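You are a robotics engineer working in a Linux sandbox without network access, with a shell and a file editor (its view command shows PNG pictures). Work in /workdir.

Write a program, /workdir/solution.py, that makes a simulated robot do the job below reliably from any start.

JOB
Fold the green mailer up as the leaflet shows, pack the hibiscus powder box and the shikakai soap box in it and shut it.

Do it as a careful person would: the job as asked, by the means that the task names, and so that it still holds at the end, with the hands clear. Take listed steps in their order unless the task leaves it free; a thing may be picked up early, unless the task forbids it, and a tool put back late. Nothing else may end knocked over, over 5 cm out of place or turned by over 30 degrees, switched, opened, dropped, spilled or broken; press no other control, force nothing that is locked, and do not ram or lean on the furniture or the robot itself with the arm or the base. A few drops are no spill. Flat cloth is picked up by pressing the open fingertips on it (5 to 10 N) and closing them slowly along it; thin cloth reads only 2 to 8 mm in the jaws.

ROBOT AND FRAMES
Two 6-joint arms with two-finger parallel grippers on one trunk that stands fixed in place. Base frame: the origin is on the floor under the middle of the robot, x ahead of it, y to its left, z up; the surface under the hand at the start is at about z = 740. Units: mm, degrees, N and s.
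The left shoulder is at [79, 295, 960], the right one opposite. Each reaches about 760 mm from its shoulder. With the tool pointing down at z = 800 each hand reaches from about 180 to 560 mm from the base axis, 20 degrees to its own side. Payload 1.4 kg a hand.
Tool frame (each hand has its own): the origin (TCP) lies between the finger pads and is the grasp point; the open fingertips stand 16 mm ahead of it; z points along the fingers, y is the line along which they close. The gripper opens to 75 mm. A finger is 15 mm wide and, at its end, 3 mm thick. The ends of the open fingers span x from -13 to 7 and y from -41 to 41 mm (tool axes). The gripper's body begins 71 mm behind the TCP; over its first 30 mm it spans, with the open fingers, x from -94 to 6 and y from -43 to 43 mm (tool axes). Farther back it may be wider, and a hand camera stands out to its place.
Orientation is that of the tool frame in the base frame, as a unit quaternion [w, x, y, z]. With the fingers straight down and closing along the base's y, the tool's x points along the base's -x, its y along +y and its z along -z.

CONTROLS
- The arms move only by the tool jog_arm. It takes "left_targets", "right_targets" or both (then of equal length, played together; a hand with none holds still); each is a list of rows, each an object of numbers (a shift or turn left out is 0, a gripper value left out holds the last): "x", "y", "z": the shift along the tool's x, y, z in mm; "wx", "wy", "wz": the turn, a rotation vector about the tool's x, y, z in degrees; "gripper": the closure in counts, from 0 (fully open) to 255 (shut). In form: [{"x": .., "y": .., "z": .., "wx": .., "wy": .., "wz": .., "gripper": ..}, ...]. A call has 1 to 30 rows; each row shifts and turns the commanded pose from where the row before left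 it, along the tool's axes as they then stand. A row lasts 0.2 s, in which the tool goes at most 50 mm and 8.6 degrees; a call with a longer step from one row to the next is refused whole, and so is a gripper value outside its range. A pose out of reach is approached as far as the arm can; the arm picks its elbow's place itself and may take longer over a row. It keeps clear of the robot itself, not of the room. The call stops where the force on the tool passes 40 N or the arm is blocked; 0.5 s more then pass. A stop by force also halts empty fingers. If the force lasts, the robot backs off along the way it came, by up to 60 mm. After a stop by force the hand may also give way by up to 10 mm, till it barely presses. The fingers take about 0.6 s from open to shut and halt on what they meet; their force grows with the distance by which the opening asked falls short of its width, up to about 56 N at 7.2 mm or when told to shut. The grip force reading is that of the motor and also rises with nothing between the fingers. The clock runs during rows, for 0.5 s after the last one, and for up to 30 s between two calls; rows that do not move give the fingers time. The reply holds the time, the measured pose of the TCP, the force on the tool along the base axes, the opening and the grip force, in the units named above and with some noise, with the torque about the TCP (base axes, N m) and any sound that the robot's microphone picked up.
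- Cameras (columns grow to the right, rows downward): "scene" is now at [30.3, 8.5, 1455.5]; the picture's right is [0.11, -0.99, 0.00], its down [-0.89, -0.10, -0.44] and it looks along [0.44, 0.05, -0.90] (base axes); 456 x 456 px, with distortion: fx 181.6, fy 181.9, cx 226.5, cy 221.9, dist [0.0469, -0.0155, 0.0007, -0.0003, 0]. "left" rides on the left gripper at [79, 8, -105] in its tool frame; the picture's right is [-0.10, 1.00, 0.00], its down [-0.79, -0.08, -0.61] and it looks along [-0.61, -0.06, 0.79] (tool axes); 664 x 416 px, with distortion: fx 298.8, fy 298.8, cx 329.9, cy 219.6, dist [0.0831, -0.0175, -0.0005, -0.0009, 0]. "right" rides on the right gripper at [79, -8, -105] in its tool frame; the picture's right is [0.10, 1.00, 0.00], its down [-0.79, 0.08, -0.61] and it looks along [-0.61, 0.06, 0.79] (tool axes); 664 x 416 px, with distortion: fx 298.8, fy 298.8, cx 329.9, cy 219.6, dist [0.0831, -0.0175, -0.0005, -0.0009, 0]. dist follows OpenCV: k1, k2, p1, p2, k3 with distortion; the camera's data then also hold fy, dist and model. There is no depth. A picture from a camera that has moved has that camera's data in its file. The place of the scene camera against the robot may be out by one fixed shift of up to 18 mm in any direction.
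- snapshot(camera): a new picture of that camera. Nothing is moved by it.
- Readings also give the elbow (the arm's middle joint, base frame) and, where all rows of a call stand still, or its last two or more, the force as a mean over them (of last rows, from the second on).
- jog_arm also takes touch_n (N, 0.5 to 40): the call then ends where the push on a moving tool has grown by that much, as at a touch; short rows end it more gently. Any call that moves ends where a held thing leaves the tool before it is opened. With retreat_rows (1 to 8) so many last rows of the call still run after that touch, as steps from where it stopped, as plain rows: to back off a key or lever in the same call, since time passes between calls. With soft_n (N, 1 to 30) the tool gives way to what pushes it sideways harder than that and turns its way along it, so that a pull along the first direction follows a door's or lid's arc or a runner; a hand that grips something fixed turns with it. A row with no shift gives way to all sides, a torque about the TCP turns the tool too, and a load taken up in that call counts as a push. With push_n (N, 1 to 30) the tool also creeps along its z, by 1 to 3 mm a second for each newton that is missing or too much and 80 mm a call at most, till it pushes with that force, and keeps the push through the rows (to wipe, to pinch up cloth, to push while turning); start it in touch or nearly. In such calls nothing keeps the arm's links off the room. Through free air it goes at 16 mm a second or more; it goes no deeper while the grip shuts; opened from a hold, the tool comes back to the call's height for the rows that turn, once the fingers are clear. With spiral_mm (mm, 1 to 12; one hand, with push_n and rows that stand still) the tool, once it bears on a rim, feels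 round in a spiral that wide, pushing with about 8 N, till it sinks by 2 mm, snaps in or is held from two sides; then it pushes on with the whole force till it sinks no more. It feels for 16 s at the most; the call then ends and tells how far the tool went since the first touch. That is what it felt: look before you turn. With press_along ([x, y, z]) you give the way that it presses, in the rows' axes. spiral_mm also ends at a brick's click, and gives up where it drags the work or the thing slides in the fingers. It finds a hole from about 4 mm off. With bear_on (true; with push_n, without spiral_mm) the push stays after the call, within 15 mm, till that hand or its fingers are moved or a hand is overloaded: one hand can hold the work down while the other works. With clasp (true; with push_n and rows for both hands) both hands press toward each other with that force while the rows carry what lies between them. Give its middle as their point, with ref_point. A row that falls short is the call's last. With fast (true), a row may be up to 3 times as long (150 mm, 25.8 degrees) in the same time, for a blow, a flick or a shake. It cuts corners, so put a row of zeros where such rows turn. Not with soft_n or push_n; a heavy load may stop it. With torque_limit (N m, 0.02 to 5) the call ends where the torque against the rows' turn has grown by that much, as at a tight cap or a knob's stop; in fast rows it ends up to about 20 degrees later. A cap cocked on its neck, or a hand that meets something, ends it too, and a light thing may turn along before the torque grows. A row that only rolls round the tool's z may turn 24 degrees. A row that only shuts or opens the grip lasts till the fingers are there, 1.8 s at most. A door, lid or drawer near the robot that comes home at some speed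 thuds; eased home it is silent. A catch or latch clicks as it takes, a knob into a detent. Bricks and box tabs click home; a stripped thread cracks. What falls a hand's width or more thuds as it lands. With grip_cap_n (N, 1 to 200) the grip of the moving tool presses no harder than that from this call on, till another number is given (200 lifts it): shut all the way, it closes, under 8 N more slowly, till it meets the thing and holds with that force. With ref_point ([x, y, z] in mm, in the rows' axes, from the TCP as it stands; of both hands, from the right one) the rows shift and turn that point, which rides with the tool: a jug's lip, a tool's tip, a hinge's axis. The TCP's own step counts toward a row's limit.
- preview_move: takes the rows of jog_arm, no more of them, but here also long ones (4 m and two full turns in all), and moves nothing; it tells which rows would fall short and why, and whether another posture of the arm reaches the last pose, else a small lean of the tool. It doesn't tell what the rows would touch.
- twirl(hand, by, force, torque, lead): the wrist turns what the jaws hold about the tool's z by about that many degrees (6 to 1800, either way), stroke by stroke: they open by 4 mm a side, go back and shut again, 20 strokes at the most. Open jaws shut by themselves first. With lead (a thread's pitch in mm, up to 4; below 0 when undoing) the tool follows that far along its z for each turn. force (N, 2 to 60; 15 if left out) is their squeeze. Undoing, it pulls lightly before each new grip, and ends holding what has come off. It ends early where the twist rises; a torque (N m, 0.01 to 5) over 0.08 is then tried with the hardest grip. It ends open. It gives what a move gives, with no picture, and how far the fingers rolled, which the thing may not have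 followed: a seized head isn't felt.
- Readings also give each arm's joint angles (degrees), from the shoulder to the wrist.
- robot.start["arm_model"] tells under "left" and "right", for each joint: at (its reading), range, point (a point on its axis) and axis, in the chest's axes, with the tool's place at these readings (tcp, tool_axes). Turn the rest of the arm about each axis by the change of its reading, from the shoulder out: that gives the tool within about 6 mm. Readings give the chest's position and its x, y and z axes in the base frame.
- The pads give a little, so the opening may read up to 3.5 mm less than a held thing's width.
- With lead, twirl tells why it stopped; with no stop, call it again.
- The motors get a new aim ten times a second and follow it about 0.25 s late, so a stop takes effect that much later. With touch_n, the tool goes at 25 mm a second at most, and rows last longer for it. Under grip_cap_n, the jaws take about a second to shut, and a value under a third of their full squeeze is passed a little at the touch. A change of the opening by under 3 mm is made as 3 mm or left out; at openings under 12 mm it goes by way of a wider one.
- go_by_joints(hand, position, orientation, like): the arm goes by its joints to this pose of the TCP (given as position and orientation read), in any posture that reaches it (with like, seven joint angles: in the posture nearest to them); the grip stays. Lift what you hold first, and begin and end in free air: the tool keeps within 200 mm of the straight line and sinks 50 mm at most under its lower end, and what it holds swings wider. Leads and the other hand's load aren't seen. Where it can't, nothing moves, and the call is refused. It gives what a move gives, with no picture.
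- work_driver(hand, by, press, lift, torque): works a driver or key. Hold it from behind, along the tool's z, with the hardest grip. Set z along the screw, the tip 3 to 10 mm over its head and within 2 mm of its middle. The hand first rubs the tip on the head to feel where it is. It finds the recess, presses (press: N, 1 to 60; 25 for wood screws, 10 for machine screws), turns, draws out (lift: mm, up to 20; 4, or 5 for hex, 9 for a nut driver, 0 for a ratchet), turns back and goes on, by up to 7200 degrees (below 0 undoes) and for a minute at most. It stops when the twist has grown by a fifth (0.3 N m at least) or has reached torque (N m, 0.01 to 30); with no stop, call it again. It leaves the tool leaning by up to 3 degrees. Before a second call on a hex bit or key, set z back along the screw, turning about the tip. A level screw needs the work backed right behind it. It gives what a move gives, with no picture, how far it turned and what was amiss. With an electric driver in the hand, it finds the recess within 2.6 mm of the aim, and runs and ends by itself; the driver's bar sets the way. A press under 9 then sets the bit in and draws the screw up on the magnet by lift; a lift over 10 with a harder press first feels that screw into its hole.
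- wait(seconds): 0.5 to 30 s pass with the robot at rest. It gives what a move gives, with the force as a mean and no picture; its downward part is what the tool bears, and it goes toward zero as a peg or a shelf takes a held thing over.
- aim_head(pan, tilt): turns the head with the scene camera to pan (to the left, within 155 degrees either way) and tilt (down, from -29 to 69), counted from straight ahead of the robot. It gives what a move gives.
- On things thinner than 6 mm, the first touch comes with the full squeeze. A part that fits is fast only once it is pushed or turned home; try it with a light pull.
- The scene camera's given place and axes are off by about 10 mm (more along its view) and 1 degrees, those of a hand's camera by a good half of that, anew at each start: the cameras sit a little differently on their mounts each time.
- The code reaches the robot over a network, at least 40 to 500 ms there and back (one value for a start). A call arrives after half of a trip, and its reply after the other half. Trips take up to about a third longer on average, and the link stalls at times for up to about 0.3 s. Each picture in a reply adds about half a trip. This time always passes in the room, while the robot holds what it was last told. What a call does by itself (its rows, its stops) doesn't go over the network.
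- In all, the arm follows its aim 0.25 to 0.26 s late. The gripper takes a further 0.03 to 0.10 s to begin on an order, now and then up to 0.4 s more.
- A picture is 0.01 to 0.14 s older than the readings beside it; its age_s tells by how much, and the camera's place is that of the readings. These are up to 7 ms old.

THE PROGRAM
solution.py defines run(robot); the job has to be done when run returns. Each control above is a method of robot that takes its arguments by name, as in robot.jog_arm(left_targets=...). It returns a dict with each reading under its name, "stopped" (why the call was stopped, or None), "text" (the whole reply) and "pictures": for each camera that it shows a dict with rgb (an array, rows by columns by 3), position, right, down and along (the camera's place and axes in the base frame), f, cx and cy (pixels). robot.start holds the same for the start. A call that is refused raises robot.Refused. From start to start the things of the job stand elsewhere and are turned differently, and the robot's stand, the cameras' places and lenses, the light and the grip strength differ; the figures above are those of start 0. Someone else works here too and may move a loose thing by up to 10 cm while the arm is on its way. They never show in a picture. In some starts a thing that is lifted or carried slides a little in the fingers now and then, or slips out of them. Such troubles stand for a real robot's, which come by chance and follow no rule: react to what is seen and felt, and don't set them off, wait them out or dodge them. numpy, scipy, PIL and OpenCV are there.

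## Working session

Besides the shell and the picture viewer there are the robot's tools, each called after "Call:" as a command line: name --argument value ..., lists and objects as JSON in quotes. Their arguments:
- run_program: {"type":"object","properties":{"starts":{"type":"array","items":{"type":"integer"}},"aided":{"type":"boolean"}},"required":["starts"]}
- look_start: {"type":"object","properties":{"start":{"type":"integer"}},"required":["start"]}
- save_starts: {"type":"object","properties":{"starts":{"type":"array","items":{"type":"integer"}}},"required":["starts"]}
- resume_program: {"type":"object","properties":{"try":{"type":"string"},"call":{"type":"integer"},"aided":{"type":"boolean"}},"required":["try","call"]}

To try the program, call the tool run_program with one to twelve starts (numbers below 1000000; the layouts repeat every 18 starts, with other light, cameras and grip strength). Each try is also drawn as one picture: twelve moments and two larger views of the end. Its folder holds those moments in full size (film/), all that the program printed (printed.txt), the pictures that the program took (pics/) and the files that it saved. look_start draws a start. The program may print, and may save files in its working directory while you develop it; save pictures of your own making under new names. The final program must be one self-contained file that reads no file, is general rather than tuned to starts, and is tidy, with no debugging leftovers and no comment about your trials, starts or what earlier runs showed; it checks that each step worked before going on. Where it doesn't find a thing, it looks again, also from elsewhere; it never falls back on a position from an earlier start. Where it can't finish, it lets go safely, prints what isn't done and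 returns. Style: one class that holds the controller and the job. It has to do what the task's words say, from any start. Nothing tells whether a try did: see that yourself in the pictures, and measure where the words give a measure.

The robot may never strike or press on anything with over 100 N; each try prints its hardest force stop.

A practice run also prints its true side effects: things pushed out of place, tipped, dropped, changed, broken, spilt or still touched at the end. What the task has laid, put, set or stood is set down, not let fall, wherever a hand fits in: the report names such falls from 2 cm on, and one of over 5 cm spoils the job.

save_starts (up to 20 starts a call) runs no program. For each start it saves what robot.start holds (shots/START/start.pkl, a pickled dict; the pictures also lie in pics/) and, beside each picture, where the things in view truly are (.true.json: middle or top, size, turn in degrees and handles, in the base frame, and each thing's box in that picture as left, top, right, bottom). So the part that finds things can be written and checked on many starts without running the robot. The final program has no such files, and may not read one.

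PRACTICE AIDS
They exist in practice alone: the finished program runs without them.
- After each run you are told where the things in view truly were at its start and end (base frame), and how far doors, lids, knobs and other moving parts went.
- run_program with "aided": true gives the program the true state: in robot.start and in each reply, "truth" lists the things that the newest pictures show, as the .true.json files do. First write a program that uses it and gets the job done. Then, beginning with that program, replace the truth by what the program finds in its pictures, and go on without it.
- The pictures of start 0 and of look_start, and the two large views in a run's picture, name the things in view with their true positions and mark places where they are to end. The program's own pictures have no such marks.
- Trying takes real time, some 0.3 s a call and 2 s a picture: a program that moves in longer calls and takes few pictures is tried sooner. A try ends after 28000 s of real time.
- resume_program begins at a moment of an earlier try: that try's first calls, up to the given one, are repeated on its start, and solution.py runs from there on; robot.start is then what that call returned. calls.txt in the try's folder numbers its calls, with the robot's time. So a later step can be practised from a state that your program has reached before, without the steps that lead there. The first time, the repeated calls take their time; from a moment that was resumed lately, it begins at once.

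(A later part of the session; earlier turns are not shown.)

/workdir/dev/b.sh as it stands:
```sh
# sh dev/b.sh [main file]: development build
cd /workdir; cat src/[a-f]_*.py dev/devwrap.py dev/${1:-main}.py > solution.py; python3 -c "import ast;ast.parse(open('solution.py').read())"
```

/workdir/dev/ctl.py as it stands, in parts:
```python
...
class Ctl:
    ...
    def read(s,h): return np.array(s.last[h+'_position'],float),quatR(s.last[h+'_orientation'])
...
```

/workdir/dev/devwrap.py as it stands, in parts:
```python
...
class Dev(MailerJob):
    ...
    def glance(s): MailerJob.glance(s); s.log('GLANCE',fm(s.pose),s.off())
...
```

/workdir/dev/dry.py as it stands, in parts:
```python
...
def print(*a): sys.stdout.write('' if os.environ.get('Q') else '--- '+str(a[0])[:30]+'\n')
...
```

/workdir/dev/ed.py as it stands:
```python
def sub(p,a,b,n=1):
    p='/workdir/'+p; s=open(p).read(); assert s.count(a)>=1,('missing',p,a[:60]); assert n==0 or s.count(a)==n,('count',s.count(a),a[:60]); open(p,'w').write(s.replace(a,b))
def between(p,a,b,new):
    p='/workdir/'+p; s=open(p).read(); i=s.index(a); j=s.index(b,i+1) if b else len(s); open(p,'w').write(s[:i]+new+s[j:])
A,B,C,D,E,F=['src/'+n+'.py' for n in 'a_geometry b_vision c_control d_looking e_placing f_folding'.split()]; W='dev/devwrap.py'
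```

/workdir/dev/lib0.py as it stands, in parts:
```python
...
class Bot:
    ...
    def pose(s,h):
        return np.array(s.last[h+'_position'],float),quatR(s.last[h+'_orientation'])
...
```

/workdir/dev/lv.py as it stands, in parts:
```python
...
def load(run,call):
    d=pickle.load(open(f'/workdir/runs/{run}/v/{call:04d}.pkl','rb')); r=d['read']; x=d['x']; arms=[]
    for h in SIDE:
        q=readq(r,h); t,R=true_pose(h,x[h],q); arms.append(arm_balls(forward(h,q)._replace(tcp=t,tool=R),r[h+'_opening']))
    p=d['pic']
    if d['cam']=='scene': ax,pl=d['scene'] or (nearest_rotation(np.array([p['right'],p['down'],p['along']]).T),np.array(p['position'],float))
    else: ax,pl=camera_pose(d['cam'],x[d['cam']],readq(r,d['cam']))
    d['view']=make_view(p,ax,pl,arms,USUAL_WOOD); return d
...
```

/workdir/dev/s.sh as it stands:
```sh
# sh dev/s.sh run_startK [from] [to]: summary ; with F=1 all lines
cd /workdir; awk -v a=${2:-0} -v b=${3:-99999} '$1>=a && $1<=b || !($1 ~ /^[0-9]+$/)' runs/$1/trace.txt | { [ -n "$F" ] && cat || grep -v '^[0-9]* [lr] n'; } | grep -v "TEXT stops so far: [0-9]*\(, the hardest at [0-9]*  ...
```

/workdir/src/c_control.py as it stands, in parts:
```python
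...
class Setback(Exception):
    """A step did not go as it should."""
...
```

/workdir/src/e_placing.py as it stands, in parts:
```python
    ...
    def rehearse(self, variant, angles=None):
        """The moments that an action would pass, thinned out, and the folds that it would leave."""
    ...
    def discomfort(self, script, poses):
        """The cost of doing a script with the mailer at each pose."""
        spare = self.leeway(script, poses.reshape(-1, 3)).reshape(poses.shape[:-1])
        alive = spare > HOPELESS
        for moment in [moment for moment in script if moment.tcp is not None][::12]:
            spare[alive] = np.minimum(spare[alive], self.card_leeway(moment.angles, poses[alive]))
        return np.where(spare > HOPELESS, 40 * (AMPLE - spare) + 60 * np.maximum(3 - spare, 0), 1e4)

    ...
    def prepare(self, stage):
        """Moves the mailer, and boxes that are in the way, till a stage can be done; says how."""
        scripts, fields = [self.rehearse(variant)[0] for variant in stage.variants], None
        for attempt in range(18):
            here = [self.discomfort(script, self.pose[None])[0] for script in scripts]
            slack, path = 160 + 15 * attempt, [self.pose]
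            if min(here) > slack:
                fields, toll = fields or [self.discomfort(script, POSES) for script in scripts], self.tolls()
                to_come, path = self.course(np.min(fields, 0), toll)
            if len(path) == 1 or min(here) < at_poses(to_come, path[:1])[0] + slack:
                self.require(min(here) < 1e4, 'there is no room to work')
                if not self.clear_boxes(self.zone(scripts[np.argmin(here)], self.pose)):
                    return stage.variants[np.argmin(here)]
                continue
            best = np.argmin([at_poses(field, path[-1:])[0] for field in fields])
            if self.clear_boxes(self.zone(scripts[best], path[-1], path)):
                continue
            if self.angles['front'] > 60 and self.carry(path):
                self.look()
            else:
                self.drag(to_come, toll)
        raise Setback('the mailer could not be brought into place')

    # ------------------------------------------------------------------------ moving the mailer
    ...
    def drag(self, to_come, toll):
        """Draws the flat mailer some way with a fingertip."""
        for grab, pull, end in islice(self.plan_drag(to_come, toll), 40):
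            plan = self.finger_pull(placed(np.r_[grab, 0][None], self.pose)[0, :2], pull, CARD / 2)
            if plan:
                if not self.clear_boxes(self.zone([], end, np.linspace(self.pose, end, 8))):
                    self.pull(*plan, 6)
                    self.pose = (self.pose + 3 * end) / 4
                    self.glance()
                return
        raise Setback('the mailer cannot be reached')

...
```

```bash
cd /workdir; cat > /tmp/e1.py <<'EOF'
exec(open('/workdir/dev/ed.py').read())
sub(E,"""        scripts, fields = [self.rehearse(variant)[0] for variant in stage.variants], None
        for attempt in range(18):
            here = [self.discomfort(script, self.pose[None])[0] for script in scripts]
            slack, path = 160 + 15 * attempt, [self.pose]
            if min(here) > slack:""","""        scripts, fields, movable = [self.rehearse(variant)[0] for variant in stage.variants], None, True
        for attempt in range(18):
            here = [self.discomfort(script, self.pose[None])[0] for script in scripts]
            slack, path = 160 + 15 * attempt, [self.pose]
            if movable and min(here) > slack:""")
sub(E,"""            else:
                self.drag(to_come, toll)
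        raise""","""            else:
                movable = self.drag(to_come, toll)
        raise""")
sub(E,'''"""Draws the flat mailer some way with a fingertip."""''','''"""Draws the flat mailer some way with a fingertip, and says whether that can be done."""''')
sub(E,"""                    self.glance()
                return
        raise Setback('the mailer cannot be reached')""","""                    self.glance()
                return True
        return False""")
EOF
python3 /tmp/e1.py; sh dev/b.sh
```

```text
(no output)
```

Call:
run_program --starts '[31,21,26,19]' --aided true

```text
start 31: the program ran to its end; ended at 2028 s after 907 calls; force stops 0; side effects: none; picture: runs/086_start31/film.png
truly, at the start (base frame, mm): green mailer middle [409.0, -35.0, 741.0], turned -80.0 degrees; hibiscus powder box middle [502.0, 205.0, 749.0], turned 17.0 degrees; green mailer inside top [413.0, -35.0, 743.0], turned -80.0 degrees; shikakai soap box middle [372.0, 252.0, 749.0], turned -177.0 degrees; green mailer front wall middle [323.0, -50.0, 741.0], turned to 0.0 degrees (shut 90.0, open 0.0); green mailer left inner wall middle [376.0, 156.0, 741.0], turned to 0.0 degrees (shut 90.0, open 0.0); green mailer left wall top middle [382.0, 122.0, 741.0], turned to 0.0 degrees (shut 90.0, open 0.0); green mailer right front ear middle [343.0, -163.0, 741.0], turned to -0.0 degrees (shut 90.0, open 0.0); green mailer left outer wall middle [388.0, 88.0, 741.0], turned to -0.0 degrees (shut 90.0, open 0.0); green mailer right outer wall middle [431.0, -158.0, 741.0], turned to -0.0 degrees (shut 90.0, open 0.0); green mailer left front ear middle [304.0, 63.0, 741.0], turned to -0.0 degrees (shut 90.0, open 0.0); green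 mailer right wall top middle [437.0, -193.0, 741.0], turned to 0.0 degrees (shut 90.0, open 0.0); green mailer left back ear middle [475.0, 93.0, 741.0], turned to 0.0 degrees (shut 90.0, open 0.0); green mailer back wall middle [496.0, -20.0, 741.0], turned to -0.0 degrees (shut 90.0, open 0.0); green mailer right inner wall middle [442.0, -226.0, 741.0], turned to 0.0 degrees (shut 90.0, open 0.0); green mailer right back ear middle [514.0, -134.0, 741.0], turned to 0.0 degrees (shut 90.0, open 0.0)
truly, at the end (base frame, mm): green mailer middle [473.0, 64.0, 741.0], turned -125.0 degrees; hibiscus powder box middle [453.0, 28.0, 752.0], turned -33.0 degrees; green mailer inside top [476.0, 61.0, 743.0], turned -125.0 degrees; shikakai soap box middle [479.0, 89.0, 752.0], turned 145.0 degrees; green mailer tuck flap middle [469.0, 67.0, 902.0], turned to 85.1 degrees (shut 90.0, open 0.0); green mailer front wall middle [427.0, 97.0, 773.0], turned to 89.5 degrees (shut 90.0, open 0.0); green mailer left lid wing middle [534.0, 120.0, 850.0], turned to 92.5 degrees (shut 90.0, open 0.0); green mailer left front ear middle [500.0, 156.0, 772.0], turned to 89.5 degrees (shut 90.0, open 0.0); green mailer left wall top middle [525.0, 137.0, 805.0], turned to 82.1 degrees (shut 90.0, open 0.0); green mailer right lid wing middle [440.0, -12.0, 850.0], turned to 92.8 degrees (shut 90.0, open 0.0); green mailer lid middle [505.0, 41.0, 857.0], turned to 18.0 degrees (shut 90.0, open 0.0); green mailer right wall top middle [421.0, -10.0, 805.0], turned to 79.8 degrees (shut 90.0, open 0.0); green mailer left inner wall middle [523.0, 134.0, 774.0], turned to 97.2 degrees (shut 90.0, open 0.0); green mailer left outer wall middle [527.0, 140.0, 773.0], turned to 89.6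 degrees (shut 90.0, open 0.0); green mailer right outer wall middle [419.0, -12.0, 773.0], turned to 89.6 degrees (shut 90.0, open 0.0); green mailer right inner wall middle [423.0, -7.0, 775.0], turned to 99.5 degrees (shut 90.0, open 0.0)
truly, parts that move: green mailer front wall turns from 90 (shut) to 0 (open) degrees: 0 at the start, 0 to 145.5 on the way, 89.5 at the end; green mailer left inner wall turns from 90 (shut) to 0 (open) degrees: 0 at the start, 0 to 104.2 on the way, 97.2 at the end; green mailer left wall top turns from 90 (shut) to 0 (open) degrees: 0 at the start, -2.4 to 99.1 on the way, 82.1 at the end; green mailer right front ear turns from 90 (shut) to 0 (open) degrees: -0 at the start, -21 to 160.3 on the way, 89.5 at the end; green mailer left outer wall turns from 90 (shut) to 0 (open) degrees: -0 at the start, -0.9 to 90.4 on the way, 89.6 at the end; green mailer right outer wall turns from 90 (shut) to 0 (open) degrees: -0 at the start, -0.4 to 90.5 on the way, 89.6 at the end; green mailer left front ear turns from 90 (shut) to 0 (open) degrees: -0 at the start, -21 to 160.9 on the way, 89.5 at the end; green mailer right wall top turns from 90 (shut) to 0 (open) degrees: 0 at the start, -2.8 to 90.2 on the way, 79.8 at the end
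Not finished (the mailer was moved): the lid is not shut

start 21: the program ran to its end; ended at 2573 s after 1157 calls; force stops 0; side effects: none; picture: runs/086_start21/film.png
truly, at the start (base frame, mm): green mailer middle [320.0, -160.0, 741.0], turned -121.0 degrees; hibiscus powder box middle [612.0, -16.0, 749.0], turned -25.0 degrees; green mailer inside top [324.0, -162.0, 743.0], turned -121.0 degrees; shikakai soap box middle [559.0, 166.0, 749.0], turned 109.0 degrees; green mailer back wall middle [396.0, -205.0, 741.0], turned to -0.0 degrees (shut 90.0, open 0.0); green mailer right back ear middle [336.0, -303.0, 741.0], turned to 0.0 degrees (shut 90.0, open 0.0); green mailer right outer wall middle [256.0, -268.0, 741.0], turned to -0.0 degrees (shut 90.0, open 0.0); green mailer front wall middle [245.0, -115.0, 741.0], turned to 0.0 degrees (shut 90.0, open 0.0); green mailer lid middle [470.0, -250.0, 741.0], turned to -0.0 degrees (shut 90.0, open 0.0); green mailer right wall top middle [238.0, -298.0, 741.0], turned to 0.0 degrees (shut 90.0, open 0.0); green mailer left back ear middle [453.0, -106.0, 741.0], turned to 0.0 degrees (shut 90.0, open 0.0); green mailer right lid wing middle [416.0, -340.0, 741.0], turned to 0.0 degrees (shut 90.0, open 0.0); green mailer right front ear middle [187.0, -215.0, 741.0], turned to -0.0 degrees (shut 90.0, open 0.0); green mailer left outer wall middle [384.0, -53.0, 741.0], turned to -0.0 degrees (shut 90.0, open 0.0); green mailer right inner wall middle [221.0, -327.0, 741.0], turned to 0.0 degrees (shut 90.0, open 0.0); green mailer left lid wing middle [524.0, -159.0, 741.0], turned to 0.0 degrees (shut 90.0, open 0.0)
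truly, at the end (base frame, mm): green mailer middle [467.0, -38.0, 741.0], turned -111.0 degrees; green mailer right wall top middle [435.0, -122.0, 805.0], turned to 80.1 degrees (shut 90.0, open 0.0); green mailer right outer wall middle [434.0, -125.0, 773.0], turned to 89.6 degrees (shut 90.0, open 0.0); green mailer right inner wall middle [436.0, -119.0, 775.0], turned to 99.1 degrees (shut 90.0, open 0.0); green mailer right lid wing middle [439.0, -114.0, 779.0], turned to 93.4 degrees (shut 90.0, open 0.0); green mailer lid middle [467.0, -38.0, 802.0], turned to 91.2 degrees (shut 90.0, open 0.0); green mailer front wall middle [414.0, -18.0, 773.0], turned to 89.2 degrees (shut 90.0, open 0.0); green mailer tuck flap middle [416.0, -19.0, 772.0], turned to 88.4 degrees (shut 90.0, open 0.0); green mailer left wall top middle [499.0, 46.0, 805.0], turned to 80.7 degrees (shut 90.0, open 0.0); uniform shorts middle [193.0, -619.0, 767.0], its own corners (two of the hem, then the upper outer ends) [[220.0, -641.0, 746.0], [230.0, -648.0, 753.0], [161.0, -671.0, 745.0], [114.0, -564.0, 747.0]], the middle of its top edge [79.0, -647.0, 749.0], 34% lying open; folded uniform shorts middle [-28.0, -492.0, 763.0], turned -135.0 degrees; green mailer left outer wall middle [500.0, 49.0, 773.0], turned to 89.6 degrees (shut 90.0, open 0.0); green mailer left inner wall middle [497.0, 43.0, 775.0], turned to 98.6 degrees (shut 90.0, open 0.0); green mailer left lid wing middle [496.0, 37.0, 779.0], turned to 93.3 degrees (shut 90.0, open 0.0); washing tray middle [182.0, -628.0, 762.0], turned -135.0 degrees; folded uniform shorts middle [-43.0, -489.0, 747.0], turned -136.0 degrees
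truly, parts that move: green mailer back wall turns from 90 (shut) to 0 (open) degrees: -0 at the start, -0.1 to 92.4 on the way, 91.2 at the end; green mailer right back ear turns from 90 (shut) to 0 (open) degrees: 0 at the start, -14 to 145.1 on the way, 89.5 at the end; green mailer right outer wall turns from 90 (shut) to 0 (open) degrees: -0 at the start, -0.7 to 90.5 on the way, 89.6 at the end; green mailer front wall turns from 90 (shut) to 0 (open) degrees: 0 at the start, 0 to 145.5 on the way, 89.2 at the end; green mailer lid turns from 90 (shut) to 0 (open) degrees: -0 at the start, -2.6 to 91.2 on the way, 91.2 at the end; green mailer right wall top turns from 90 (shut) to 0 (open) degrees: 0 at the start, -2.3 to 97.4 on the way, 80.1 at the end; green mailer left back ear turns from 90 (shut) to 0 (open) degrees: 0 at the start, -14 to 148.8 on the way, 89.5 at the end; green mailer right lid wing turns from 90 (shut) to 0 (open) degrees: 0 at the start, 0 to 156.4 on the way, 93.4 at the end

start 26: the program ran to its end; ended at 1594 s after 692 calls; force stops 0; side effects: hp shikakai on the floor; picture: runs/086_start26/film.png
truly, at the start (base frame, mm): green mailer middle [321.0, -131.0, 741.0], turned -169.0 degrees; hibiscus powder box middle [611.0, 100.0, 749.0], turned -8.0 degrees; green mailer inside top [321.0, -135.0, 743.0], turned -169.0 degrees; shikakai soap box middle [449.0, 91.0, 749.0], turned -59.0 degrees; green mailer back wall middle [337.0, -218.0, 741.0], turned to -0.0 degrees (shut 90.0, open 0.0); green mailer right back ear middle [224.0, -238.0, 741.0], turned to 0.0 degrees (shut 90.0, open 0.0); green mailer right outer wall middle [198.0, -155.0, 741.0], turned to -0.0 degrees (shut 90.0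, open 0.0); green mailer front wall middle [304.0, -45.0, 741.0], turned to 0.0 degrees (shut 90.0, open 0.0); green mailer left front ear middle [417.0, -24.0, 741.0], turned to -0.0 degrees (shut 90.0, open 0.0); green mailer right front ear middle [191.0, -68.0, 741.0], turned to -0.0 degrees (shut 90.0, open 0.0); green mailer lid middle [354.0, -302.0, 741.0], turned to -0.0 degrees (shut 90.0, open 0.0); green mailer right lid wing middle [251.0, -323.0, 741.0], turned to 0.0 degrees (shut 90.0, open 0.0); green mailer left back ear middle [450.0, -194.0, 741.0], turned to 0.0 degrees (shut 90.0, open 0.0); green mailer left outer wall middle [443.0, -107.0, 741.0], turned to -0.0 degrees (shut 90.0, open 0.0); green mailer left lid wing middle [457.0, -282.0, 741.0], turned to 0.0 degrees (shut 90.0, open 0.0); green mailer left wall top middle [477.0, -100.0, 741.0], turned to 0.0 degrees (shut 90.0, open 0.0)
truly, at the end (base frame, mm): green mailer middle [463.0, -95.0, 741.0], turned -81.0 degrees; hibiscus powder box middle [476.0, -122.0, 752.0], turned -172.0 degrees; green mailer inside top [467.0, -95.0, 743.0], turned -81.0 degrees; shikakai soap box middle [402.0, 457.0, 24.0], turned 101.0 degrees; green mailer right wall top middle [477.0, -184.0, 805.0], turned to 79.9 degrees (shut 90.0, open 0.0); green mailer right front ear middle [445.0, -189.0, 772.0], turned to 89.5 degrees (shut 90.0, open 0.0); green mailer right lid wing middle [537.0, -190.0, 860.0], turned to 0.7 degrees (shut 90.0, open 0.0); green mailer front wall middle [407.0, -104.0, 773.0], turned to 89.1 degrees (shut 90.0, open 0.0); green mailer right outer wall middle [477.0, -188.0, 773.0], turned to 89.6 degrees (shut 90.0, open 0.0); green mailer right inner wall middle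 [476.0, -181.0, 775.0], turned to 99.4 degrees (shut 90.0, open 0.0); green mailer tuck flap middle [524.0, -86.0, 942.0], turned to 0.2 degrees (shut 90.0, open 0.0); green mailer right back ear middle [508.0, -179.0, 772.0], turned to 89.5 degrees (shut 90.0, open 0.0); green mailer lid middle [521.0, -86.0, 859.0], turned to -1.1 degrees (shut 90.0, open 0.0); mailer leaflet middle [540.0, -481.0, 873.0], turned -131.0 degrees; green mailer left lid wing middle [505.0, 18.0, 860.0], turned to 0.6 degrees (shut 90.0, open 0.0); green mailer left wall top middle [449.0, -6.0, 805.0], turned to 80.9 degrees (shut 90.0, open 0.0)
truly, parts that move: green mailer back wall turns from 90 (shut) to 0 (open) degrees: -0 at the start, -0.1 to 92.4 on the way, 89.2 at the end; green mailer right back ear turns from 90 (shut) to 0 (open) degrees: 0 at the start, -13.7 to 146.2 on the way, 89.5 at the end; green mailer right outer wall turns from 90 (shut) to 0 (open) degrees: -0 at the start, -0.7 to 90.5 on the way, 89.6 at the end; green mailer front wall turns from 90 (shut) to 0 (open) degrees: 0 at the start, 0 to 145.1 on the way, 89.1 at the end; green mailer left front ear turns from 90 (shut) to 0 (open) degrees: -0 at the start, -19.8 to 155 on the way, 89.5 at the end; green mailer right front ear turns from 90 (shut) to 0 (open) degrees: -0 at the start, -19.8 to 162.1 on the way, 89.5 at the end; green mailer lid turns from 90 (shut) to 0 (open) degrees: -0 at the start, -1.8 to 10.6 on the way, -1.1 at the end; green mailer right lid wing turns from 90 (shut) to 0 (open) degrees: 0 at the start, 0 to 5.2 on the way, 0.7 at the end
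Not finished (the shikakai soap box cannot be found): the shikakai soap box is not packed; the right wing is not in; the left wing is not in; the lid is not shut

start 19: the program ran to its end; ended at 2158 s after 876 calls; force stops 1, the hardest at 40 N; side effects: none; picture: runs/086_start19/film.png
truly, at the start (base frame, mm): green mailer middle [467.0, -44.0, 741.0], turned -109.0 degrees; hibiscus powder box middle [455.0, 336.0, 749.0], turned -143.0 degrees; green mailer inside top [471.0, -45.0, 743.0], turned -109.0 degrees; shikakai soap box middle [368.0, 225.0, 749.0], turned -47.0 degrees; green mailer right front ear middle [347.0, -124.0, 741.0], turned to -0.0 degrees (shut 90.0, open 0.0); green mailer front wall middle [384.0, -15.0, 741.0], turned to 0.0 degrees (shut 90.0, open 0.0); green mailer right outer wall middle [426.0, -162.0, 741.0], turned to -0.0 degrees (shut 90.0, open 0.0); green mailer right wall top middle [414.0, -195.0, 741.0], turned to 0.0 degrees (shut 90.0, open 0.0); green mailer right inner wall middle [403.0, -227.0, 741.0], turned to 0.0 degrees (shut 90.0, open 0.0); green mailer left front ear middle [423.0, 93.0, 741.0], turned to -0.0 degrees (shut 90.0, open 0.0); green mailer right back ear middle [511.0, -181.0, 741.0], turned to 0.0 degrees (shut 90.0, open 0.0); green mailer back wall middle [550.0, -73.0, 741.0], turned to -0.0 degrees (shut 90.0, open 0.0); green mailer left inner wall middle [531.0, 139.0, 741.0], turned to 0.0 degrees (shut 90.0, open 0.0); green mailer left wall top middle [520.0, 107.0, 741.0], turned to 0.0 degrees (shut 90.0, open 0.0); green mailer left outer wall middle [508.0, 74.0, 741.0], turned to -0.0 degrees (shut 90.0, open 0.0); green mailer left back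 ear middle [587.0, 36.0, 741.0], turned to 0.0 degrees (shut 90.0, open 0.0)
truly, at the end (base frame, mm): green mailer left wall top middle [418.0, 135.0, 805.0], turned to 81.4 degrees (shut 90.0, open 0.0); green mailer left front ear middle [387.0, 129.0, 772.0], turned to 89.5 degrees (shut 90.0, open 0.0); green mailer left outer wall middle [417.0, 139.0, 773.0], turned to 89.6 degrees (shut 90.0, open 0.0); green mailer left inner wall middle [419.0, 132.0, 775.0], turned to 97.9 degrees (shut 90.0, open 0.0); green mailer left lid wing middle [421.0, 127.0, 779.0], turned to 92.2 degrees (shut 90.0, open 0.0); green mailer lid middle [436.0, 47.0, 802.0], turned to 91.2 degrees (shut 90.0, open 0.0); green mailer front wall middle [380.0, 36.0, 773.0], turned to 89.2 degrees (shut 90.0, open 0.0); green mailer tuck flap middle [382.0, 36.0, 772.0], turned to 88.4 degrees (shut 90.0, open 0.0); green mailer right wall top middle [453.0, -42.0, 805.0], turned to 78.9 degrees (shut 90.0, open 0.0); folded uniform shorts middle [428.0, -567.0, 763.0], turned -90.0 degrees; green mailer right outer wall middle [454.0, -45.0, 773.0], turned to 89.7 degrees (shut 90.0, open 0.0); green mailer right inner wall middle [452.0, -38.0, 775.0], turned to 100.3 degrees (shut 90.0, open 0.0); green mailer right lid wing middle [452.0, -32.0, 779.0], turned to 92.8 degrees (shut 90.0, open 0.0); folded uniform shorts middle [416.0, -576.0, 747.0], turned -91.0 degrees; green mailer back wall middle [490.0, 58.0, 773.0], turned to 91.2 degrees (shut 90.0, open 0.0)
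truly, parts that move: green mailer right front ear turns from 90 (shut) to 0 (open) degrees: -0 at the start, -20.7 to 160.6 on the way, 89.5 at the end; green mailer front wall turns from 90 (shut) to 0 (open) degrees: 0 at the start, 0 to 145.4 on the way, 89.2 at the end; green mailer right outer wall turns from 90 (shut) to 0 (open) degrees: -0 at the start, -0.1 to 90.5 on the way, 89.7 at the end; green mailer right wall top turns from 90 (shut) to 0 (open) degrees: 0 at the start, -2.5 to 91 on the way, 78.9 at the end; green mailer right inner wall turns from 90 (shut) to 0 (open) degrees: 0 at the start, 0 to 108.3 on the way, 100.3 at the end; green mailer left front ear turns from 90 (shut) to 0 (open) degrees: -0 at the start, -20.7 to 155.4 on the way, 89.5 at the end; green mailer right back ear turns from 90 (shut) to 0 (open) degrees: 0 at the start, -11.9 to 145.7 on the way, 89.5 at the end; green mailer back wall turns from 90 (shut) to 0 (open) degrees: -0 at the start, -0.5 to 92.4 on the way, 91.2 at the end
```

```bash
cd /workdir; for s in 31 21 26 19; do echo "== $s"; sh dev/s.sh 086_start$s | grep -E "SETBACK|TEXT|SAVE the|recover|CRASH|Trace|END" | cut -c1-140; done
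```

```text
== 31
76 SAVE the front wall is not up t118 real68
165 SAVE the back wall is not up t338 real192
273 SAVE the right ears are not in t575 real349
328 SAVE the left ears are not in t730 real466
379 SAVE the right side is not locked t863 real555
465 SAVE the left side is not locked t1071 real706
554 SAVE the hibiscus powder box is not packed t1280 real861
604 SAVE the shikakai soap box is not packed t1363 real895
623 > recover
665 SAVE the right wing is not in t1464 real946
724 SAVE the left wing is not in t1611 real1053
781 SAVE the lid is not shut t1753 real1166
840 TEXT stopped in row 3 (right hand): the held thing left the tool; the commanded pose is now the measured one
840 SETBACK stopped in row 3 (right hand): the held thing left the tool; the commanded pose is now the measured one
840 > recover
858 SETBACK the mailer was moved
858 > recover
871 SETBACK the mailer was moved
871 > recover
882 SETBACK the mailer was moved
882 > recover
894 SETBACK the mailer was moved
894 > recover
904 > recover
907 END real1341
== 21
40 SAVE the front wall is not up t66 real40
67 SETBACK the shikakai soap box is not in the jaws
67 > recover
182 SAVE the back wall is not up t399 real215
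315 SETBACK the fingers came down on the shikakai soap box
315 > recover
459 TEXT stopped in row 1 (left hand): the held thing left the tool; the commanded pose is now the measured one
459 SETBACK stopped in row 1 (left hand): the held thing left the tool; the commanded pose is now the measured one
459 > recover
541 SAVE the right ears are not in t1085 real585
596 SAVE the left ears are not in t1234 real675
649 SAVE the right side is not locked t1372 real752
740 SAVE the left side is not locked t1598 real908
793 SETBACK the card is not in the jaws
793 > recover
867 SAVE the hibiscus powder box is not packed t1902 real1145
917 SAVE the shikakai soap box is not packed t1993 real1186
948 SAVE the right wing is not in t2041 real1210
1007 SAVE the left wing is not in t2192 real1315
1067 SAVE the lid is not shut t2354 real1429
1153 > recover
1157 END real1564
== 26
40 SAVE the front wall is not up t67 real39
135 SAVE the back wall is not up t305 real169
163 TEXT heard: thud
226 SAVE the right ears are not in t532 real311
275 SAVE the left ears are not in t675 real427
327 SAVE the right side is not locked t820 real527
414 SAVE the left side is not locked t1047 real688
497 SAVE the hibiscus powder box is not packed t1254 real833
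549 SAVE the shikakai soap box is not packed t1359 real875
569 > recover
597 > recover
625 > recover
653 > recover
681 > recover
689 > recover
692 END real988
== 19
51 SAVE the front wall is not up t90 real53
89 TEXT right hand out of reach, approached as far as the arm can: row 1 (row 1: the arm can't take that pose from this posture; short by 0.
89 SETBACK a move fell short
89 > recover
116 SAVE the back wall is not up t280 real159
126 SETBACK the fingers came down on the shikakai soap box
126 > recover
178 TEXT stopped in row 3 (left hand): the force on the tool passed its limit at 40 N (the readings are from after the stop); the commanded 
178 SETBACK stopped in row 3 (left hand): the force on the tool passed its limit at 40 N (the readings are from after the stop); the command
178 > recover
247 SAVE the right ears are not in t584 real347
298 SAVE the left ears are not in t732 real461
347 SAVE the right side is not locked t877 real553
438 SAVE the left side is not locked t1101 real712
541 SAVE the hibiscus powder box is not packed t1355 real882
591 SAVE the shikakai soap box is not packed t1450 real921
624 SAVE the right wing is not in t1510 real953
684 SAVE the left wing is not in t1666 real1061
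743 SAVE the lid is not shut t1822 real1178
809 TEXT stopped in row 6 (left hand): the held thing left the tool; the commanded pose is now the measured one
809 SETBACK stopped in row 6 (left hand): the held thing left the tool; the commanded pose is now the measured one
809 > recover
872 > recover
876 END real1410
```

View /workdir/runs/086_start26/film.png

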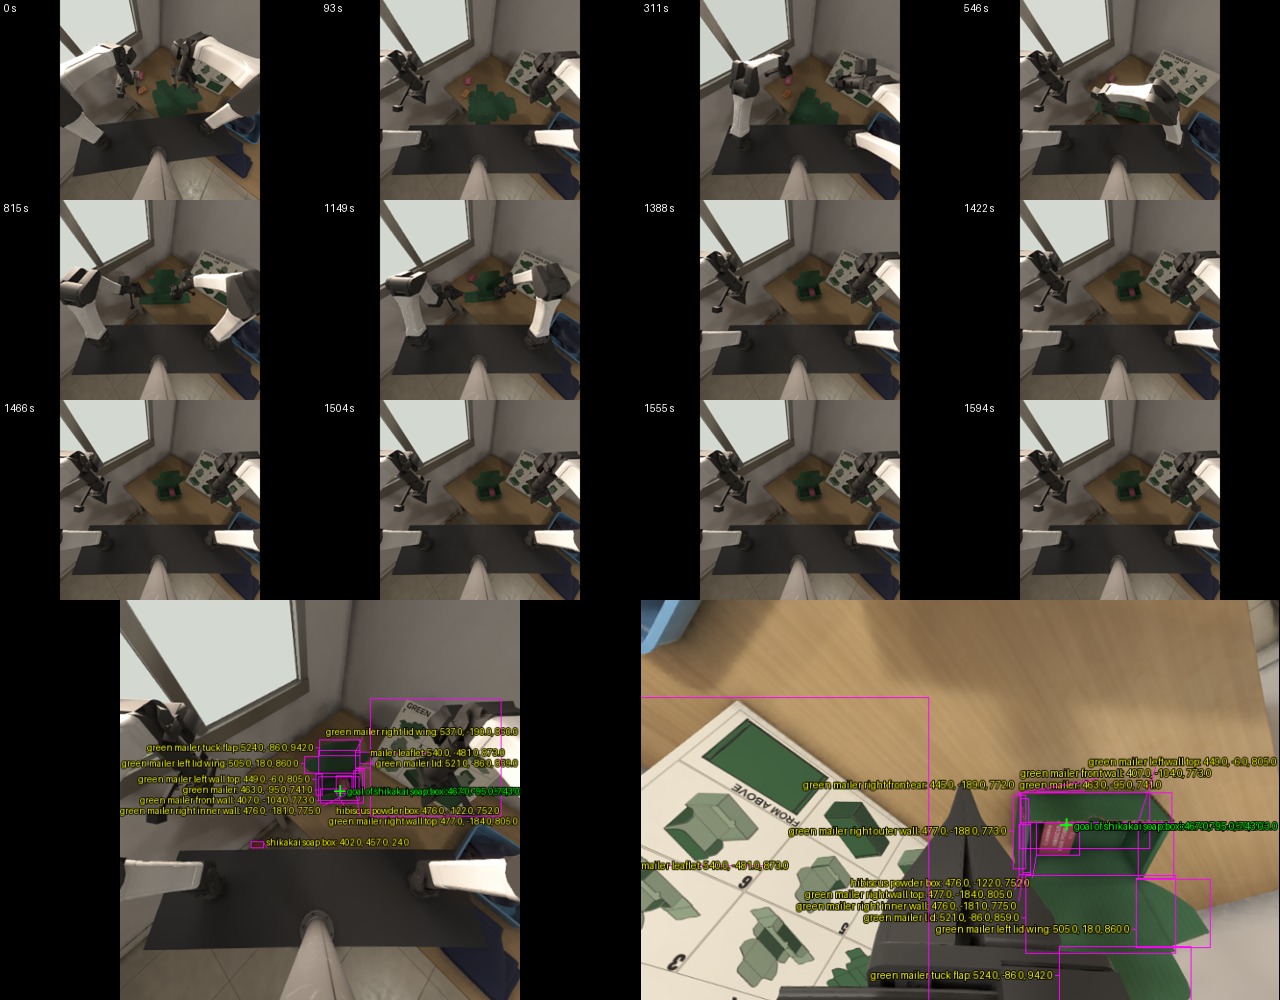

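```bash
cd /workdir; F=1 W=150 sh dev/s.sh 086_start26 135 170; cat src/b_vision.py | sed -n '/^def map_room/,$p'
```

```text
135 LOOK 0.85 5s 330,-44,-202 mv-6.0,-0.7,-0.4 f=87 feR=-13/-8 wR=2/0 feL=-7
135 SAVE the back wall is not up t305 real169
135 COURSE 330,-44,-202 -> 300,-40,-105 cost 343 togo 464
135 > park hibiscus powder box
136 l n6 fly 554,123,865 e4 mv-6.0,-0.7,-0.4   
137 BOX hibi 622,96,-8 true 611,100,749,-8,0
138 l n13 fly 253,296,1008 e4 mv-6.0,-0.7,-0.4   
139 r n14 fly 251,-293,1008 e3 mv-6.0,-0.7,-0.4   
139 > pick left hibiscus powder box 622,96,-8
140 l n15 g-216,-240,80 e2,0,1 F2,0,1 op74.9/0 mv6.0,-0.7,0.4   
142 l n2 g-221,-242,36 e0,2,4 F3,0,2 op74.9/0 mv6.0,-0.7,0.4   
143 l n1 g-221,-242,36 e1,-0,-2 F1,0,0 op74.9/0 mv6.0,-0.7,0.4   
144 l n1 g-221,-242,36 e-1,-0,1 F2,-0,-0 op74.9/0 mv6.0,-0.7,0.4   
145 l n1 g-221,-242,36 e-1,-0,1 F0,-0,1 op74.9/0 mv6.0,-0.7,0.4   
146 l n3 g-221,-242,11 e-1,1,0 F0,-1,2 op74.9/0 mv6.0,-0.7,0.4   
147 l n7 g-221,-242,11 e-3,-1,1 F0,-0,0 op51.1/16 mv6.0,-0.7,0.4   
148 l n4 g-221,-242,60 e4,1,-12 F5,0,-0 op51.1/14 mv6.0,-0.7,0.4   
148 > put left hibiscus powder box 660,60,-20
149 l n4 g-265,-222,60 e1,-0,1 F2,-0,-0 op51.1/15 mv6.0,-0.7,0.4   
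150 l n3 g-265,-222,35 e0,-0,2 F0,0,-0 op51.1/15 mv6.0,-0.7,0.4   
151 l n1 g-265,-222,35 e1,1,0 F5,0,1 op51.1/15 mv6.0,-0.7,0.4   
152 l n5 g-265,-222,8 e-2,-0,5 F-1,0,1 op51.1/15 mv6.0,-0.7,0.4   
153 l n8 g-265,-222,65 e2,-0,-9 F1,-0,-1 op59.3/0 mv6.0,-0.7,0.4   
153 COURSE 330,-44,-202 -> 300,-40,-105 cost 343 togo 464
153 > carry
154 l n17 fly 252,295,1010 e2 mv6.0,-0.7,0.4   
155 r n10 g-28,-63,110 e1,2,5 F1,3,0 op32.0/0 mv6.0,-0.7,0.4   
157 r n2 g-28,-61,76 e0,0,5 F0,-0,1 op32.0/0 mv6.0,-0.7,0.4   
158 r n1 g-28,-61,76 e-0,-0,-1 F-0,-3,-0 op32.0/0 mv6.0,-0.7,0.4   
159 r n1 g-28,-61,76 e-0,-0,-1 F-1,0,0 op32.0/0 mv6.0,-0.7,0.4   
160 r n1 g-28,-61,76 e1,1,-2 F1,2,0 op32.0/0 mv6.0,-0.7,0.4   
161 r n5 g-28,-59,36 e-0,-1,1 F-0,-0,1 op32.0/0 mv6.0,-0.7,0.4   
162 r n4 g-28,-57,36 e-0,-1,1 F-0,-2,1 op2.3/56 mv6.4,-1.7,0.4   
163 TEXT heard: thud
164 r n40 g-28,-57,36 e-4,4,2 F-4,2,0 op2.3/56 mv-5.1,-0.3,0.0   
165 r n9 g-28,-57,114 e1,3,-5 F-5,1,-0 op30.4/0 mv-4.8,-1.3,0.0   
166 r n11 fly 253,-293,1009 e4 mv-4.8,-1.3,0.0   
167 l n5 fly 239,189,1026 e1 mv-4.8,-1.3,0.0   
169 r n9 fly 260,-165,963 e2 mv-4.8,-1.3,0.0   
170 LOOK 0.92 9s 309,-37,-106 mv0.4,-9.3,0.6 f=86 feR=-8 feL=-8
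170 COURSE 309,-37,-106 -> 309,-37,-106 cost 2375 togo 348
170 PREP back wall is n 309,-37,-106 -1 left leeway 3 41s
170 SAVE prepared t378 real210
def map_room(scene, close_views, mailer, boxes):
    """Free is the table's top round the mailer where it shows bare, and the air from there to the robot."""
    def bare(view, farthest):
        colour = is_wood(view) | is_green(view) | (view.red > 0.075)
        near = (norm(MAP_POINTS - view.place) < farthest) & ((MAP_POINTS - view.place) @ view.axes[:, 2] > 50)
        return near & at_pixels(colour & (view.hidden == 0), project(view, MAP_POINTS), False)

    def patch(mask):
        mask = cv2.morphologyEx(np.uint8(mask), cv2.MORPH_CLOSE, np.ones((3, 3))) | known
        labels = cv2.connectedComponents(cv2.morphologyEx(mask, cv2.MORPH_OPEN, np.ones((9, 9))))[1]
        return cv2.morphologyEx(np.uint8(labels == on_map(labels, mailer)), cv2.MORPH_CLOSE, np.ones((9, 9))) > 0

    known = np.uint8(discs(np.array([mailer, *boxes]), 45))
    seen = bare(scene, 2000)
    top = hull_of(patch(seen))
    free = patch(np.any([seen] + [bare(view, 2 * (view.place[2] - TABLE)) for view in close_views], 0))
    robot = np.all(abs(MAP_POINTS[..., :2]) <= TRUNK_OUTLINE, -1)
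    bounds = hull_of(top | free | robot)
    before = hull_of(top | robot) & ~top
    open_air = cv2.morphologyEx(np.uint8(free | before), cv2.MORPH_CLOSE, np.ones((7, 7))) > 0
    return Room(depth_inside(open_air), depth_inside(bounds), depth_inside(top))
```

```bash
cd /workdir; sh dev/s.sh 086_start26 0 135; cat dev/off.py | head -30; python3 - <<'EOF'
import pickle,sys
sys.path.insert(0,'/workdir')
import numpy as np
for c in (40,135):
    d=pickle.load(open(f'/workdir/runs/086_start26/state_{c}.pkl','rb')); print(c,d['boxes'],d['tbox'])
EOF
ls runs/086_start26/v | head -50 | tr '\n' ' '
```

```text
40 CAL 326,-135,-169 mv4.3,-4.7,0.5 -0.0,0.4,-0.0,-1.3,-1.4,-2.0,-0.0,-0.0,0.3,3.6,1.0,2.3,0.4,-0.3,6.0,1.7,-5.5,0.2,-0.2,0.0 0.1,-0.1,0.2,-1.5,1.9,-0.2,0.0,0.0,0.4,-0.5,
40 SAVE the front wall is not up t67 real39
40 COURSE 326,-135,-169 -> 340,-20,-218 cost 0 togo 73
40 > drag
51 GLANCE 361,-36,-180 mv6.2,-3.5,0.2
51 COURSE 361,-36,-180 -> 340,-20,-218 cost 0 togo 49
51 > drag
60 GLANCE 318,-56,-198 mv5.9,-1.4,0.1
60 COURSE 318,-56,-198 -> 340,-20,-218 cost 0 togo 21
60 > drag
69 GLANCE 331,-58,-201 mv5.7,-1.1,-0.0
69 COURSE 331,-58,-201 -> 340,-20,-218 cost 0 togo 19
69 > drag
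79 GLANCE 324,-51,-203 mv5.9,-1.1,0.6
79 COURSE 324,-51,-203 -> 340,-20,-218 cost 0 togo 17
79 > drag
88 GLANCE 332,-43,-203 mv5.7,-0.0,0.7
88 PREP front wall is  332,-43,-203 -1 left leeway 9 46s
88 SAVE prepared t151 real85
98 LOOK 0.60 14s 333,-45,-203 mv-7.1,-1.5,-0.8 oR=60/0 tR=124/0 beR=72/0 wR=68/0
98 > pry front
116 LOOK 0.76 6s 332,-46,-203 mv-7.2,-1.6,-0.8 f=9 wR=64/0
116 > take_edge front
135 LOOK 0.85 5s 330,-44,-202 mv-6.0,-0.7,-0.4 f=87 feR=-13/-8 wR=2/0 feL=-7
135 SAVE the back wall is not up t305 real169
135 COURSE 330,-44,-202 -> 300,-40,-105 cost 343 togo 464
135 > park hibiscus powder box
"""offline job object from a saved state"""
import glob,pickle,time,sys
exec(''.join(open(f).read() for f in sorted(glob.glob('/workdir/src/[a-f]_*.py'))))
np.set_printoptions(precision=1,suppress=True,linewidth=220)
class Fake:
    class Refused(Exception): pass
    def __init__(s):
        s.start={'text':'','stopped':None}
        for h in SIDE:
            c=forward(h,REST[h]); s.start.update({h+'_position':c.tcp,h+'_orientation':np.roll(Rotation.from_matrix(c.tool).as_quat(),1),h+'_opening':0,h+'_gripper_force':0})
def job(path):
    j=MailerJob(Fake()); d=pickle.load(open(path,'rb')); j.__dict__.update({k:d[k] for k in('errors','pose','angles','boxes','packed','scene_camera')}); j.room=Room(*d['room']); return j
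def explain(j,script,pose,rigid=ARM_BALLS,thr=8):
    poses=np.array([pose],float); yaw,centre=on_table(poses); resting={h:j.balls(h,REST[h][None],0) for h in SIDE}; arms=dict(resting); worst={}
    for i,m in enumerate(script):
        if m.tcp is None: arms[m.hand]=resting[m.hand]; continue
        q,margin,cmd=j.postures(m,poses); chain=forward(m.hand,q)._replace(tcp=centre+yaw@m.tcp,tool=yaw@m.tool); balls=arms[m.hand]=arm_balls(chain,m.opening)
        own=(balls[:,:rigid]-centre[:,None])@yaw; card=panel_cuboids(panel_frames(m.angles))
        apart=norm(balls[:,:BULKY_BALLS,None]-arms[OTHER[m.hand]][:,None,:BULKY_BALLS])-RADII[:BULKY_BALLS]-RADII[:BULKY_BALLS,None]
        jn=np.minimum(q-LIMITS[:,0],LIMITS[:,1]-q)[0].argmin()+1
        v={f'joint{jn}':margin[0],'cmd':joint_margin(cmd)[0]+5,'room':j.room_gap(balls,RADII)[0],'trunk':(cuboid_gap(balls,TRUNK)-RADII).min(),'card':(cuboid_gap(own,card)-RADII[:rigid]).min(),'table':(own[...,2]-RADII[:rigid]).min(),'arms':min(apart[:,:ARM_BALLS].min(),apart[...,:ARM_BALLS].min()),'cardlee':j.card_leeway(m.angles,poses)[0]}
        if m.place[2]<6: v['support']=on_map(j.room.support,centre+yaw@m.place)[0]
        for k,a in v.items():
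            if a<worst.get(k,(thr*(1 if k[0]=='j' or k in('cmd','cardlee') else 3),))[0]: worst[k]=(round(a),i,m.hand[0],m.place.round().astype(int).tolist())
    return worst
40 {'hibiscus powder box': array([620.73981796,  92.68441486,  -8.53069364]), 'shikakai soap box': array([ 838.62841868, -257.76113305,   13.4464898 ])} {'hibiscus powder box': array([611., 100., 749.,  -8.,   0.]), 'shikakai soap box': array([449.,  91., 749., -59.,   0.])}
135 {'hibiscus powder box': array([619.94401348,  93.27909254,  -7.18948163]), 'shikakai soap box': array([ 780.1261931 , -331.66201303,  -22.85266979])} {'hibiscus powder box': array([611., 100., 749.,  -8.,   0.]), 'shikakai soap box': array([460., 107., 749., -30.,   0.])}
0004.pkl 0005.pkl 0007.pkl 0009.pkl 0011.pkl 0013.pkl 0015.pkl 0017.pkl 0019.pkl 0021.pkl 0024.pkl 0026.pkl 0028.pkl 0030.pkl 0032.pkl 0034.pkl 0036.pkl 0038.pkl 0040.pkl 0042.pkl 0051.pkl 0053.pkl 0060.pkl 0062.pkl 0069.pkl 0071.pkl 0079.pkl 0081.pkl 0088.pkl 0090.pkl 0092.pkl 0094.pkl 0096.pkl 0098.pkl 0100.pkl 0114.pkl 0116.pkl 0118.pkl 0133.pkl 0135.pkl 0137.pkl 0141.pkl 0156.pkl 0168.pkl 0170.pkl 0173.pkl 0175.pkl 0177.pkl 0190.pkl 0192.pkl 
```

```bash
cd /workdir; sed -n '1,/^def search_pose/p' src/b_vision.py | head -120; sed -n '/^def box_corners/,/^def map_room/p' src/b_vision.py
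```

```text
# ----------------------------------------------------------------------------------- vision

# A picture without distortion. red and yellow are log(R/G) and log(G/B) less those of the table's
# wood, which makes them independent of light and colour cast; hidden marks the robot's own parts.
View = namedtuple('View', 'axes place focal centre wood red yellow hidden')
Edges = namedtuple('Edges', 'panel point normal pixel expected')
Fit = namedtuple('Fit', 'share pose angles views edges')
USUAL_WOOD, GREEN, GREEN_BELOW = np.array([0.22, 0.33]), np.array([-0.62, -0.01]), -0.42
BOXES = {'hibiscus powder box': np.array([90, 52, 19.0]), 'shikakai soap box': np.array([78, 48, 19.0])}


def make_view(picture, axes, place, arms, wood):
    """arms: the ball centres of each arm; wood: its colour, unless the card in sight tells better."""
    focal, centre = np.array([picture['f'], picture['fy']]), np.array([picture['cx'], picture['cy']])
    matrix = np.array([[focal[0], 0, centre[0]], [0, focal[1], centre[1]], [0, 0, 1]])
    height, width = picture['rgb'].shape[:2]
    maps = cv2.initUndistortRectifyMap(matrix, np.array(picture['dist'], float), None, matrix,
                                       (width, height), cv2.CV_32FC1)
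    image = cv2.remap(picture['rgb'], *maps, cv2.INTER_CUBIC, borderMode=cv2.BORDER_REPLICATE)
    image = cv2.GaussianBlur(image.astype(np.float32), (0, 0), 0.6) + 4
    colour = np.log(image[..., :2] / image[..., 1:])
    card = cv2.erode(np.uint8(np.all(abs(colour - wood - GREEN) < 0.2, -1)), np.ones((5, 5))) > 0
    if card.sum() > 1000:
        wood = np.median(colour[card], 0) - GREEN
    hidden = np.uint8((maps[0] < 1) | (maps[0] > width - 2) | (maps[1] < 1) | (maps[1] > height - 2))
    view = View(axes, place, focal, centre, wood, *cv2.split(colour - np.float32(wood)), hidden)
    for balls in arms:
        draw_arm(view, balls)
    return view


def draw_arm(view, balls):
    """Marks what an arm hides: its parts are the hulls of runs of its balls."""
    depth = (balls - view.place) @ view.axes[:, 2]
    ring = np.stack(cos_sin(np.arange(0, 360, 30)), -1)
    radii = view.focal[0] * (RADII + 3) / np.maximum(depth, 1)
    rims = project(view, balls)[:, None] + ring * radii[:, None, None]
    for first, last in ((0, 6), (6, 10), (10, 16), (16, 19), (19, 23), (24, 37), (37, 50)):
        ahead = rims[first:last][depth[first:last] > RADII[first:last] + 15]
        if len(ahead):
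            cv2.fillConvexPoly(view.hidden, cv2.convexHull(np.int32(ahead.reshape(-1, 2))), 1)


def project(view, points):
    local = (points - view.place) @ view.axes
    return local[..., :2] / np.maximum(local[..., 2:], 1) * view.focal + view.centre


def sight_lines(view, pixels):
    flat = (pixels - view.centre) / view.focal
    return np.concatenate([flat, np.ones_like(flat[..., :1])], -1) @ view.axes.T


def at_pixels(image, pixels, outside):
    """The nearest pixels' values."""
    u, v = np.moveaxis(np.round(pixels).astype(int), -1, 0)
    inside = (u >= 0) & (u < image.shape[1]) & (v >= 0) & (v < image.shape[0])
    return np.where(inside, image[v * inside, u * inside], outside)


def is_green(view):
    return (view.red < GREEN_BELOW) & (view.yellow > -0.2)


def is_wood(view):
    return (abs(view.red) < 0.08) & (abs(view.yellow) < 0.11)


def is_box(view, name):
    pink = view.yellow < -0.3
    return (view.red > 0.075) & (pink if name.startswith('hibiscus') else view.yellow > -0.08)


def first_panel(origin, directions, frames):
    """Number of the first panel that each line of sight meets, or -1."""
    nearest, number = np.full(directions.shape[:-1], np.inf), np.full(directions.shape[:-1], -1)
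    for index, (rotation, shift) in enumerate(frames.values()):
        start, along = (origin - shift) @ rotation, directions @ rotation
        reach = (np.sign(start[2]) * CARD / 2 - start[2]) / (along[..., 2] + 1e-9)
        hit = (reach > 0) & (reach < nearest) & (panel_at(start + reach[..., None] * along) == index)
        nearest, number = np.where(hit, reach, nearest), np.where(hit, index, number)
    return number


def search_pose(views, pose, angles, reach, turn):
def box_corners(name, pose):
    yaw, centre = on_table(pose)
    signs = np.array([(x, y, z) for x in (-0.5, 0.5) for y in (-0.5, 0.5) for z in (0, 1)])
    return (signs * BOXES[name]) @ yaw.T + centre


def find_box(view, name, allowed):
    """A box's pose from the hull of its colour, and the hull's misfit in mm; None if not in sight.

    allowed tells of points on the table whether the box can be there.
    """
    mask = cv2.morphologyEx(np.uint8(is_box(view, name)), cv2.MORPH_CLOSE, np.ones((3, 3)))
    mask = cv2.morphologyEx(mask, cv2.MORPH_OPEN, np.ones((2, 2)) if view.focal[0] < 250 else np.ones((3, 3)))
    directions = np.stack(cos_sin(np.arange(0, 360, 6)))
    fits = []
    for contour in cv2.findContours(mask, cv2.RETR_EXTERNAL, cv2.CHAIN_APPROX_NONE)[0]:
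        pixels = contour[:, 0].astype(float)
        ray = sight_lines(view, pixels.mean(0))
        depth = (TABLE + 10 - view.place[2]) / min(ray[2], -0.05)
        middle, size = view.place + depth * ray, depth / view.focal[0]
        if not 1500 < cv2.contourArea(cv2.convexHull(contour)) * size**2 < 16000 or not allowed(middle):
            continue
        extent = (pixels @ directions).max(0)

        def misfit(x):
            return ((project(view, box_corners(name, x[:3])) @ directions).max(0) + x[3] - extent) * size

        fit = min((least_squares(misfit, np.r_[middle[:2], yaw, 0], loss='soft_l1', max_nfev=15,
                                 bounds=([-np.inf] * 3 + [-1.5], [np.inf] * 3 + [0.7]))
                   for yaw in (0, 60, 120)), key=lambda result: result.cost)
        fits.append((np.sqrt(np.mean(fit.fun**2)), *fit.x[:3]))
    return (np.array(min(fits)[1:]), min(fits)[0]) if fits else None


def solve_arm_errors(errors, pose, sightings, fingertips):
    """Both arms' errors and the flat blank's pose, from its edges and the fingertips in pictures.

    sightings: (hand, joint readings, view, edges); fingertips: (hand, view, tool point, pixel).
    Also gives each sighting's median misfit in pixels.
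    """
    gravity = [gravity_torques(hand, q) for hand, q, _, _ in sightings]

    def state(x):
        return pose + x[:3] * [20, 20, 3], {hand: ERROR_MEAN + ERROR_SPREAD * part
                                            for hand, part in zip(SIDE, x[3:].reshape(2, -1))}

    def edge_misfits(x):
        where, arms = state(x)
        frames, misfits = placed_frames(where, {}), []
        for (hand, q, view, edges), torques in zip(sightings, gravity):
            axes, place = camera_pose(hand, arms[hand], q, torques)
            misfits.append(edge_errors(view._replace(axes=axes, place=place), frames, edges))
        return misfits

    def misfits(x):
        mounts = {hand: camera_mount(hand, arm) for hand, arm in state(x)[1].items()}
        tips = [2 * (project(view._replace(axes=mounts[hand][0], place=mounts[hand][1]), point) - pixel)
                for hand, view, point, pixel in fingertips]
        return np.concatenate([x] + tips + [e * np.sqrt(12 / len(e)) for e in edge_misfits(x)])

    start = np.concatenate([np.zeros(3)] + [(errors[hand] - ERROR_MEAN) / ERROR_SPREAD for hand in SIDE])
    x = least_squares(misfits, start, loss='soft_l1', f_scale=2, max_nfev=15).x
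    return *state(x), [np.median(abs(e)) for e in edge_misfits(x)]


# ------------------------------------------------------------------------------------- room

CELL, MAP_CORNER = 5.0, np.array([-200.0, -900.0])
MAP_POINTS = np.dstack([np.mgrid[-200:1100:CELL, -900:700:CELL].transpose(1, 2, 0), np.full((260, 320), TABLE)])
# Maps of distances: to whatever stands on the table, to the room's bounds, in from the table's edge.
Room = namedtuple('Room', 'things bounds support')


def on_map(field, points):
    cells = np.clip(np.round((points[..., :2] - MAP_CORNER) / CELL), 0, np.array(field.shape) - 1)
    return field[cells[..., 0].astype(int), cells[..., 1].astype(int)]


def depth_inside(mask):
    """Distance of each cell from the mask's border; negative outside."""
    return CELL * (distance_transform_edt(mask) - distance_transform_edt(~mask))


def hull_of(mask):
    corners = cv2.convexHull(np.int32(np.argwhere(mask)[:, ::-1]))
    return cv2.fillConvexPoly(np.zeros(mask.shape, np.uint8), corners, 1) > 0


def discs(points, radii):
    """A mask on the map with a disc round each point."""
    mask = np.zeros(MAP_POINTS.shape[:2], np.uint8)
    for cell, radius in zip((points[:, :2] - MAP_CORNER) / CELL, np.broadcast_to(radii, len(points))):
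        cv2.circle(mask, (round(cell[1]), round(cell[0])), round(radius / CELL), 1, -1)
    return mask > 0


def map_room(scene, close_views, mailer, boxes):
```

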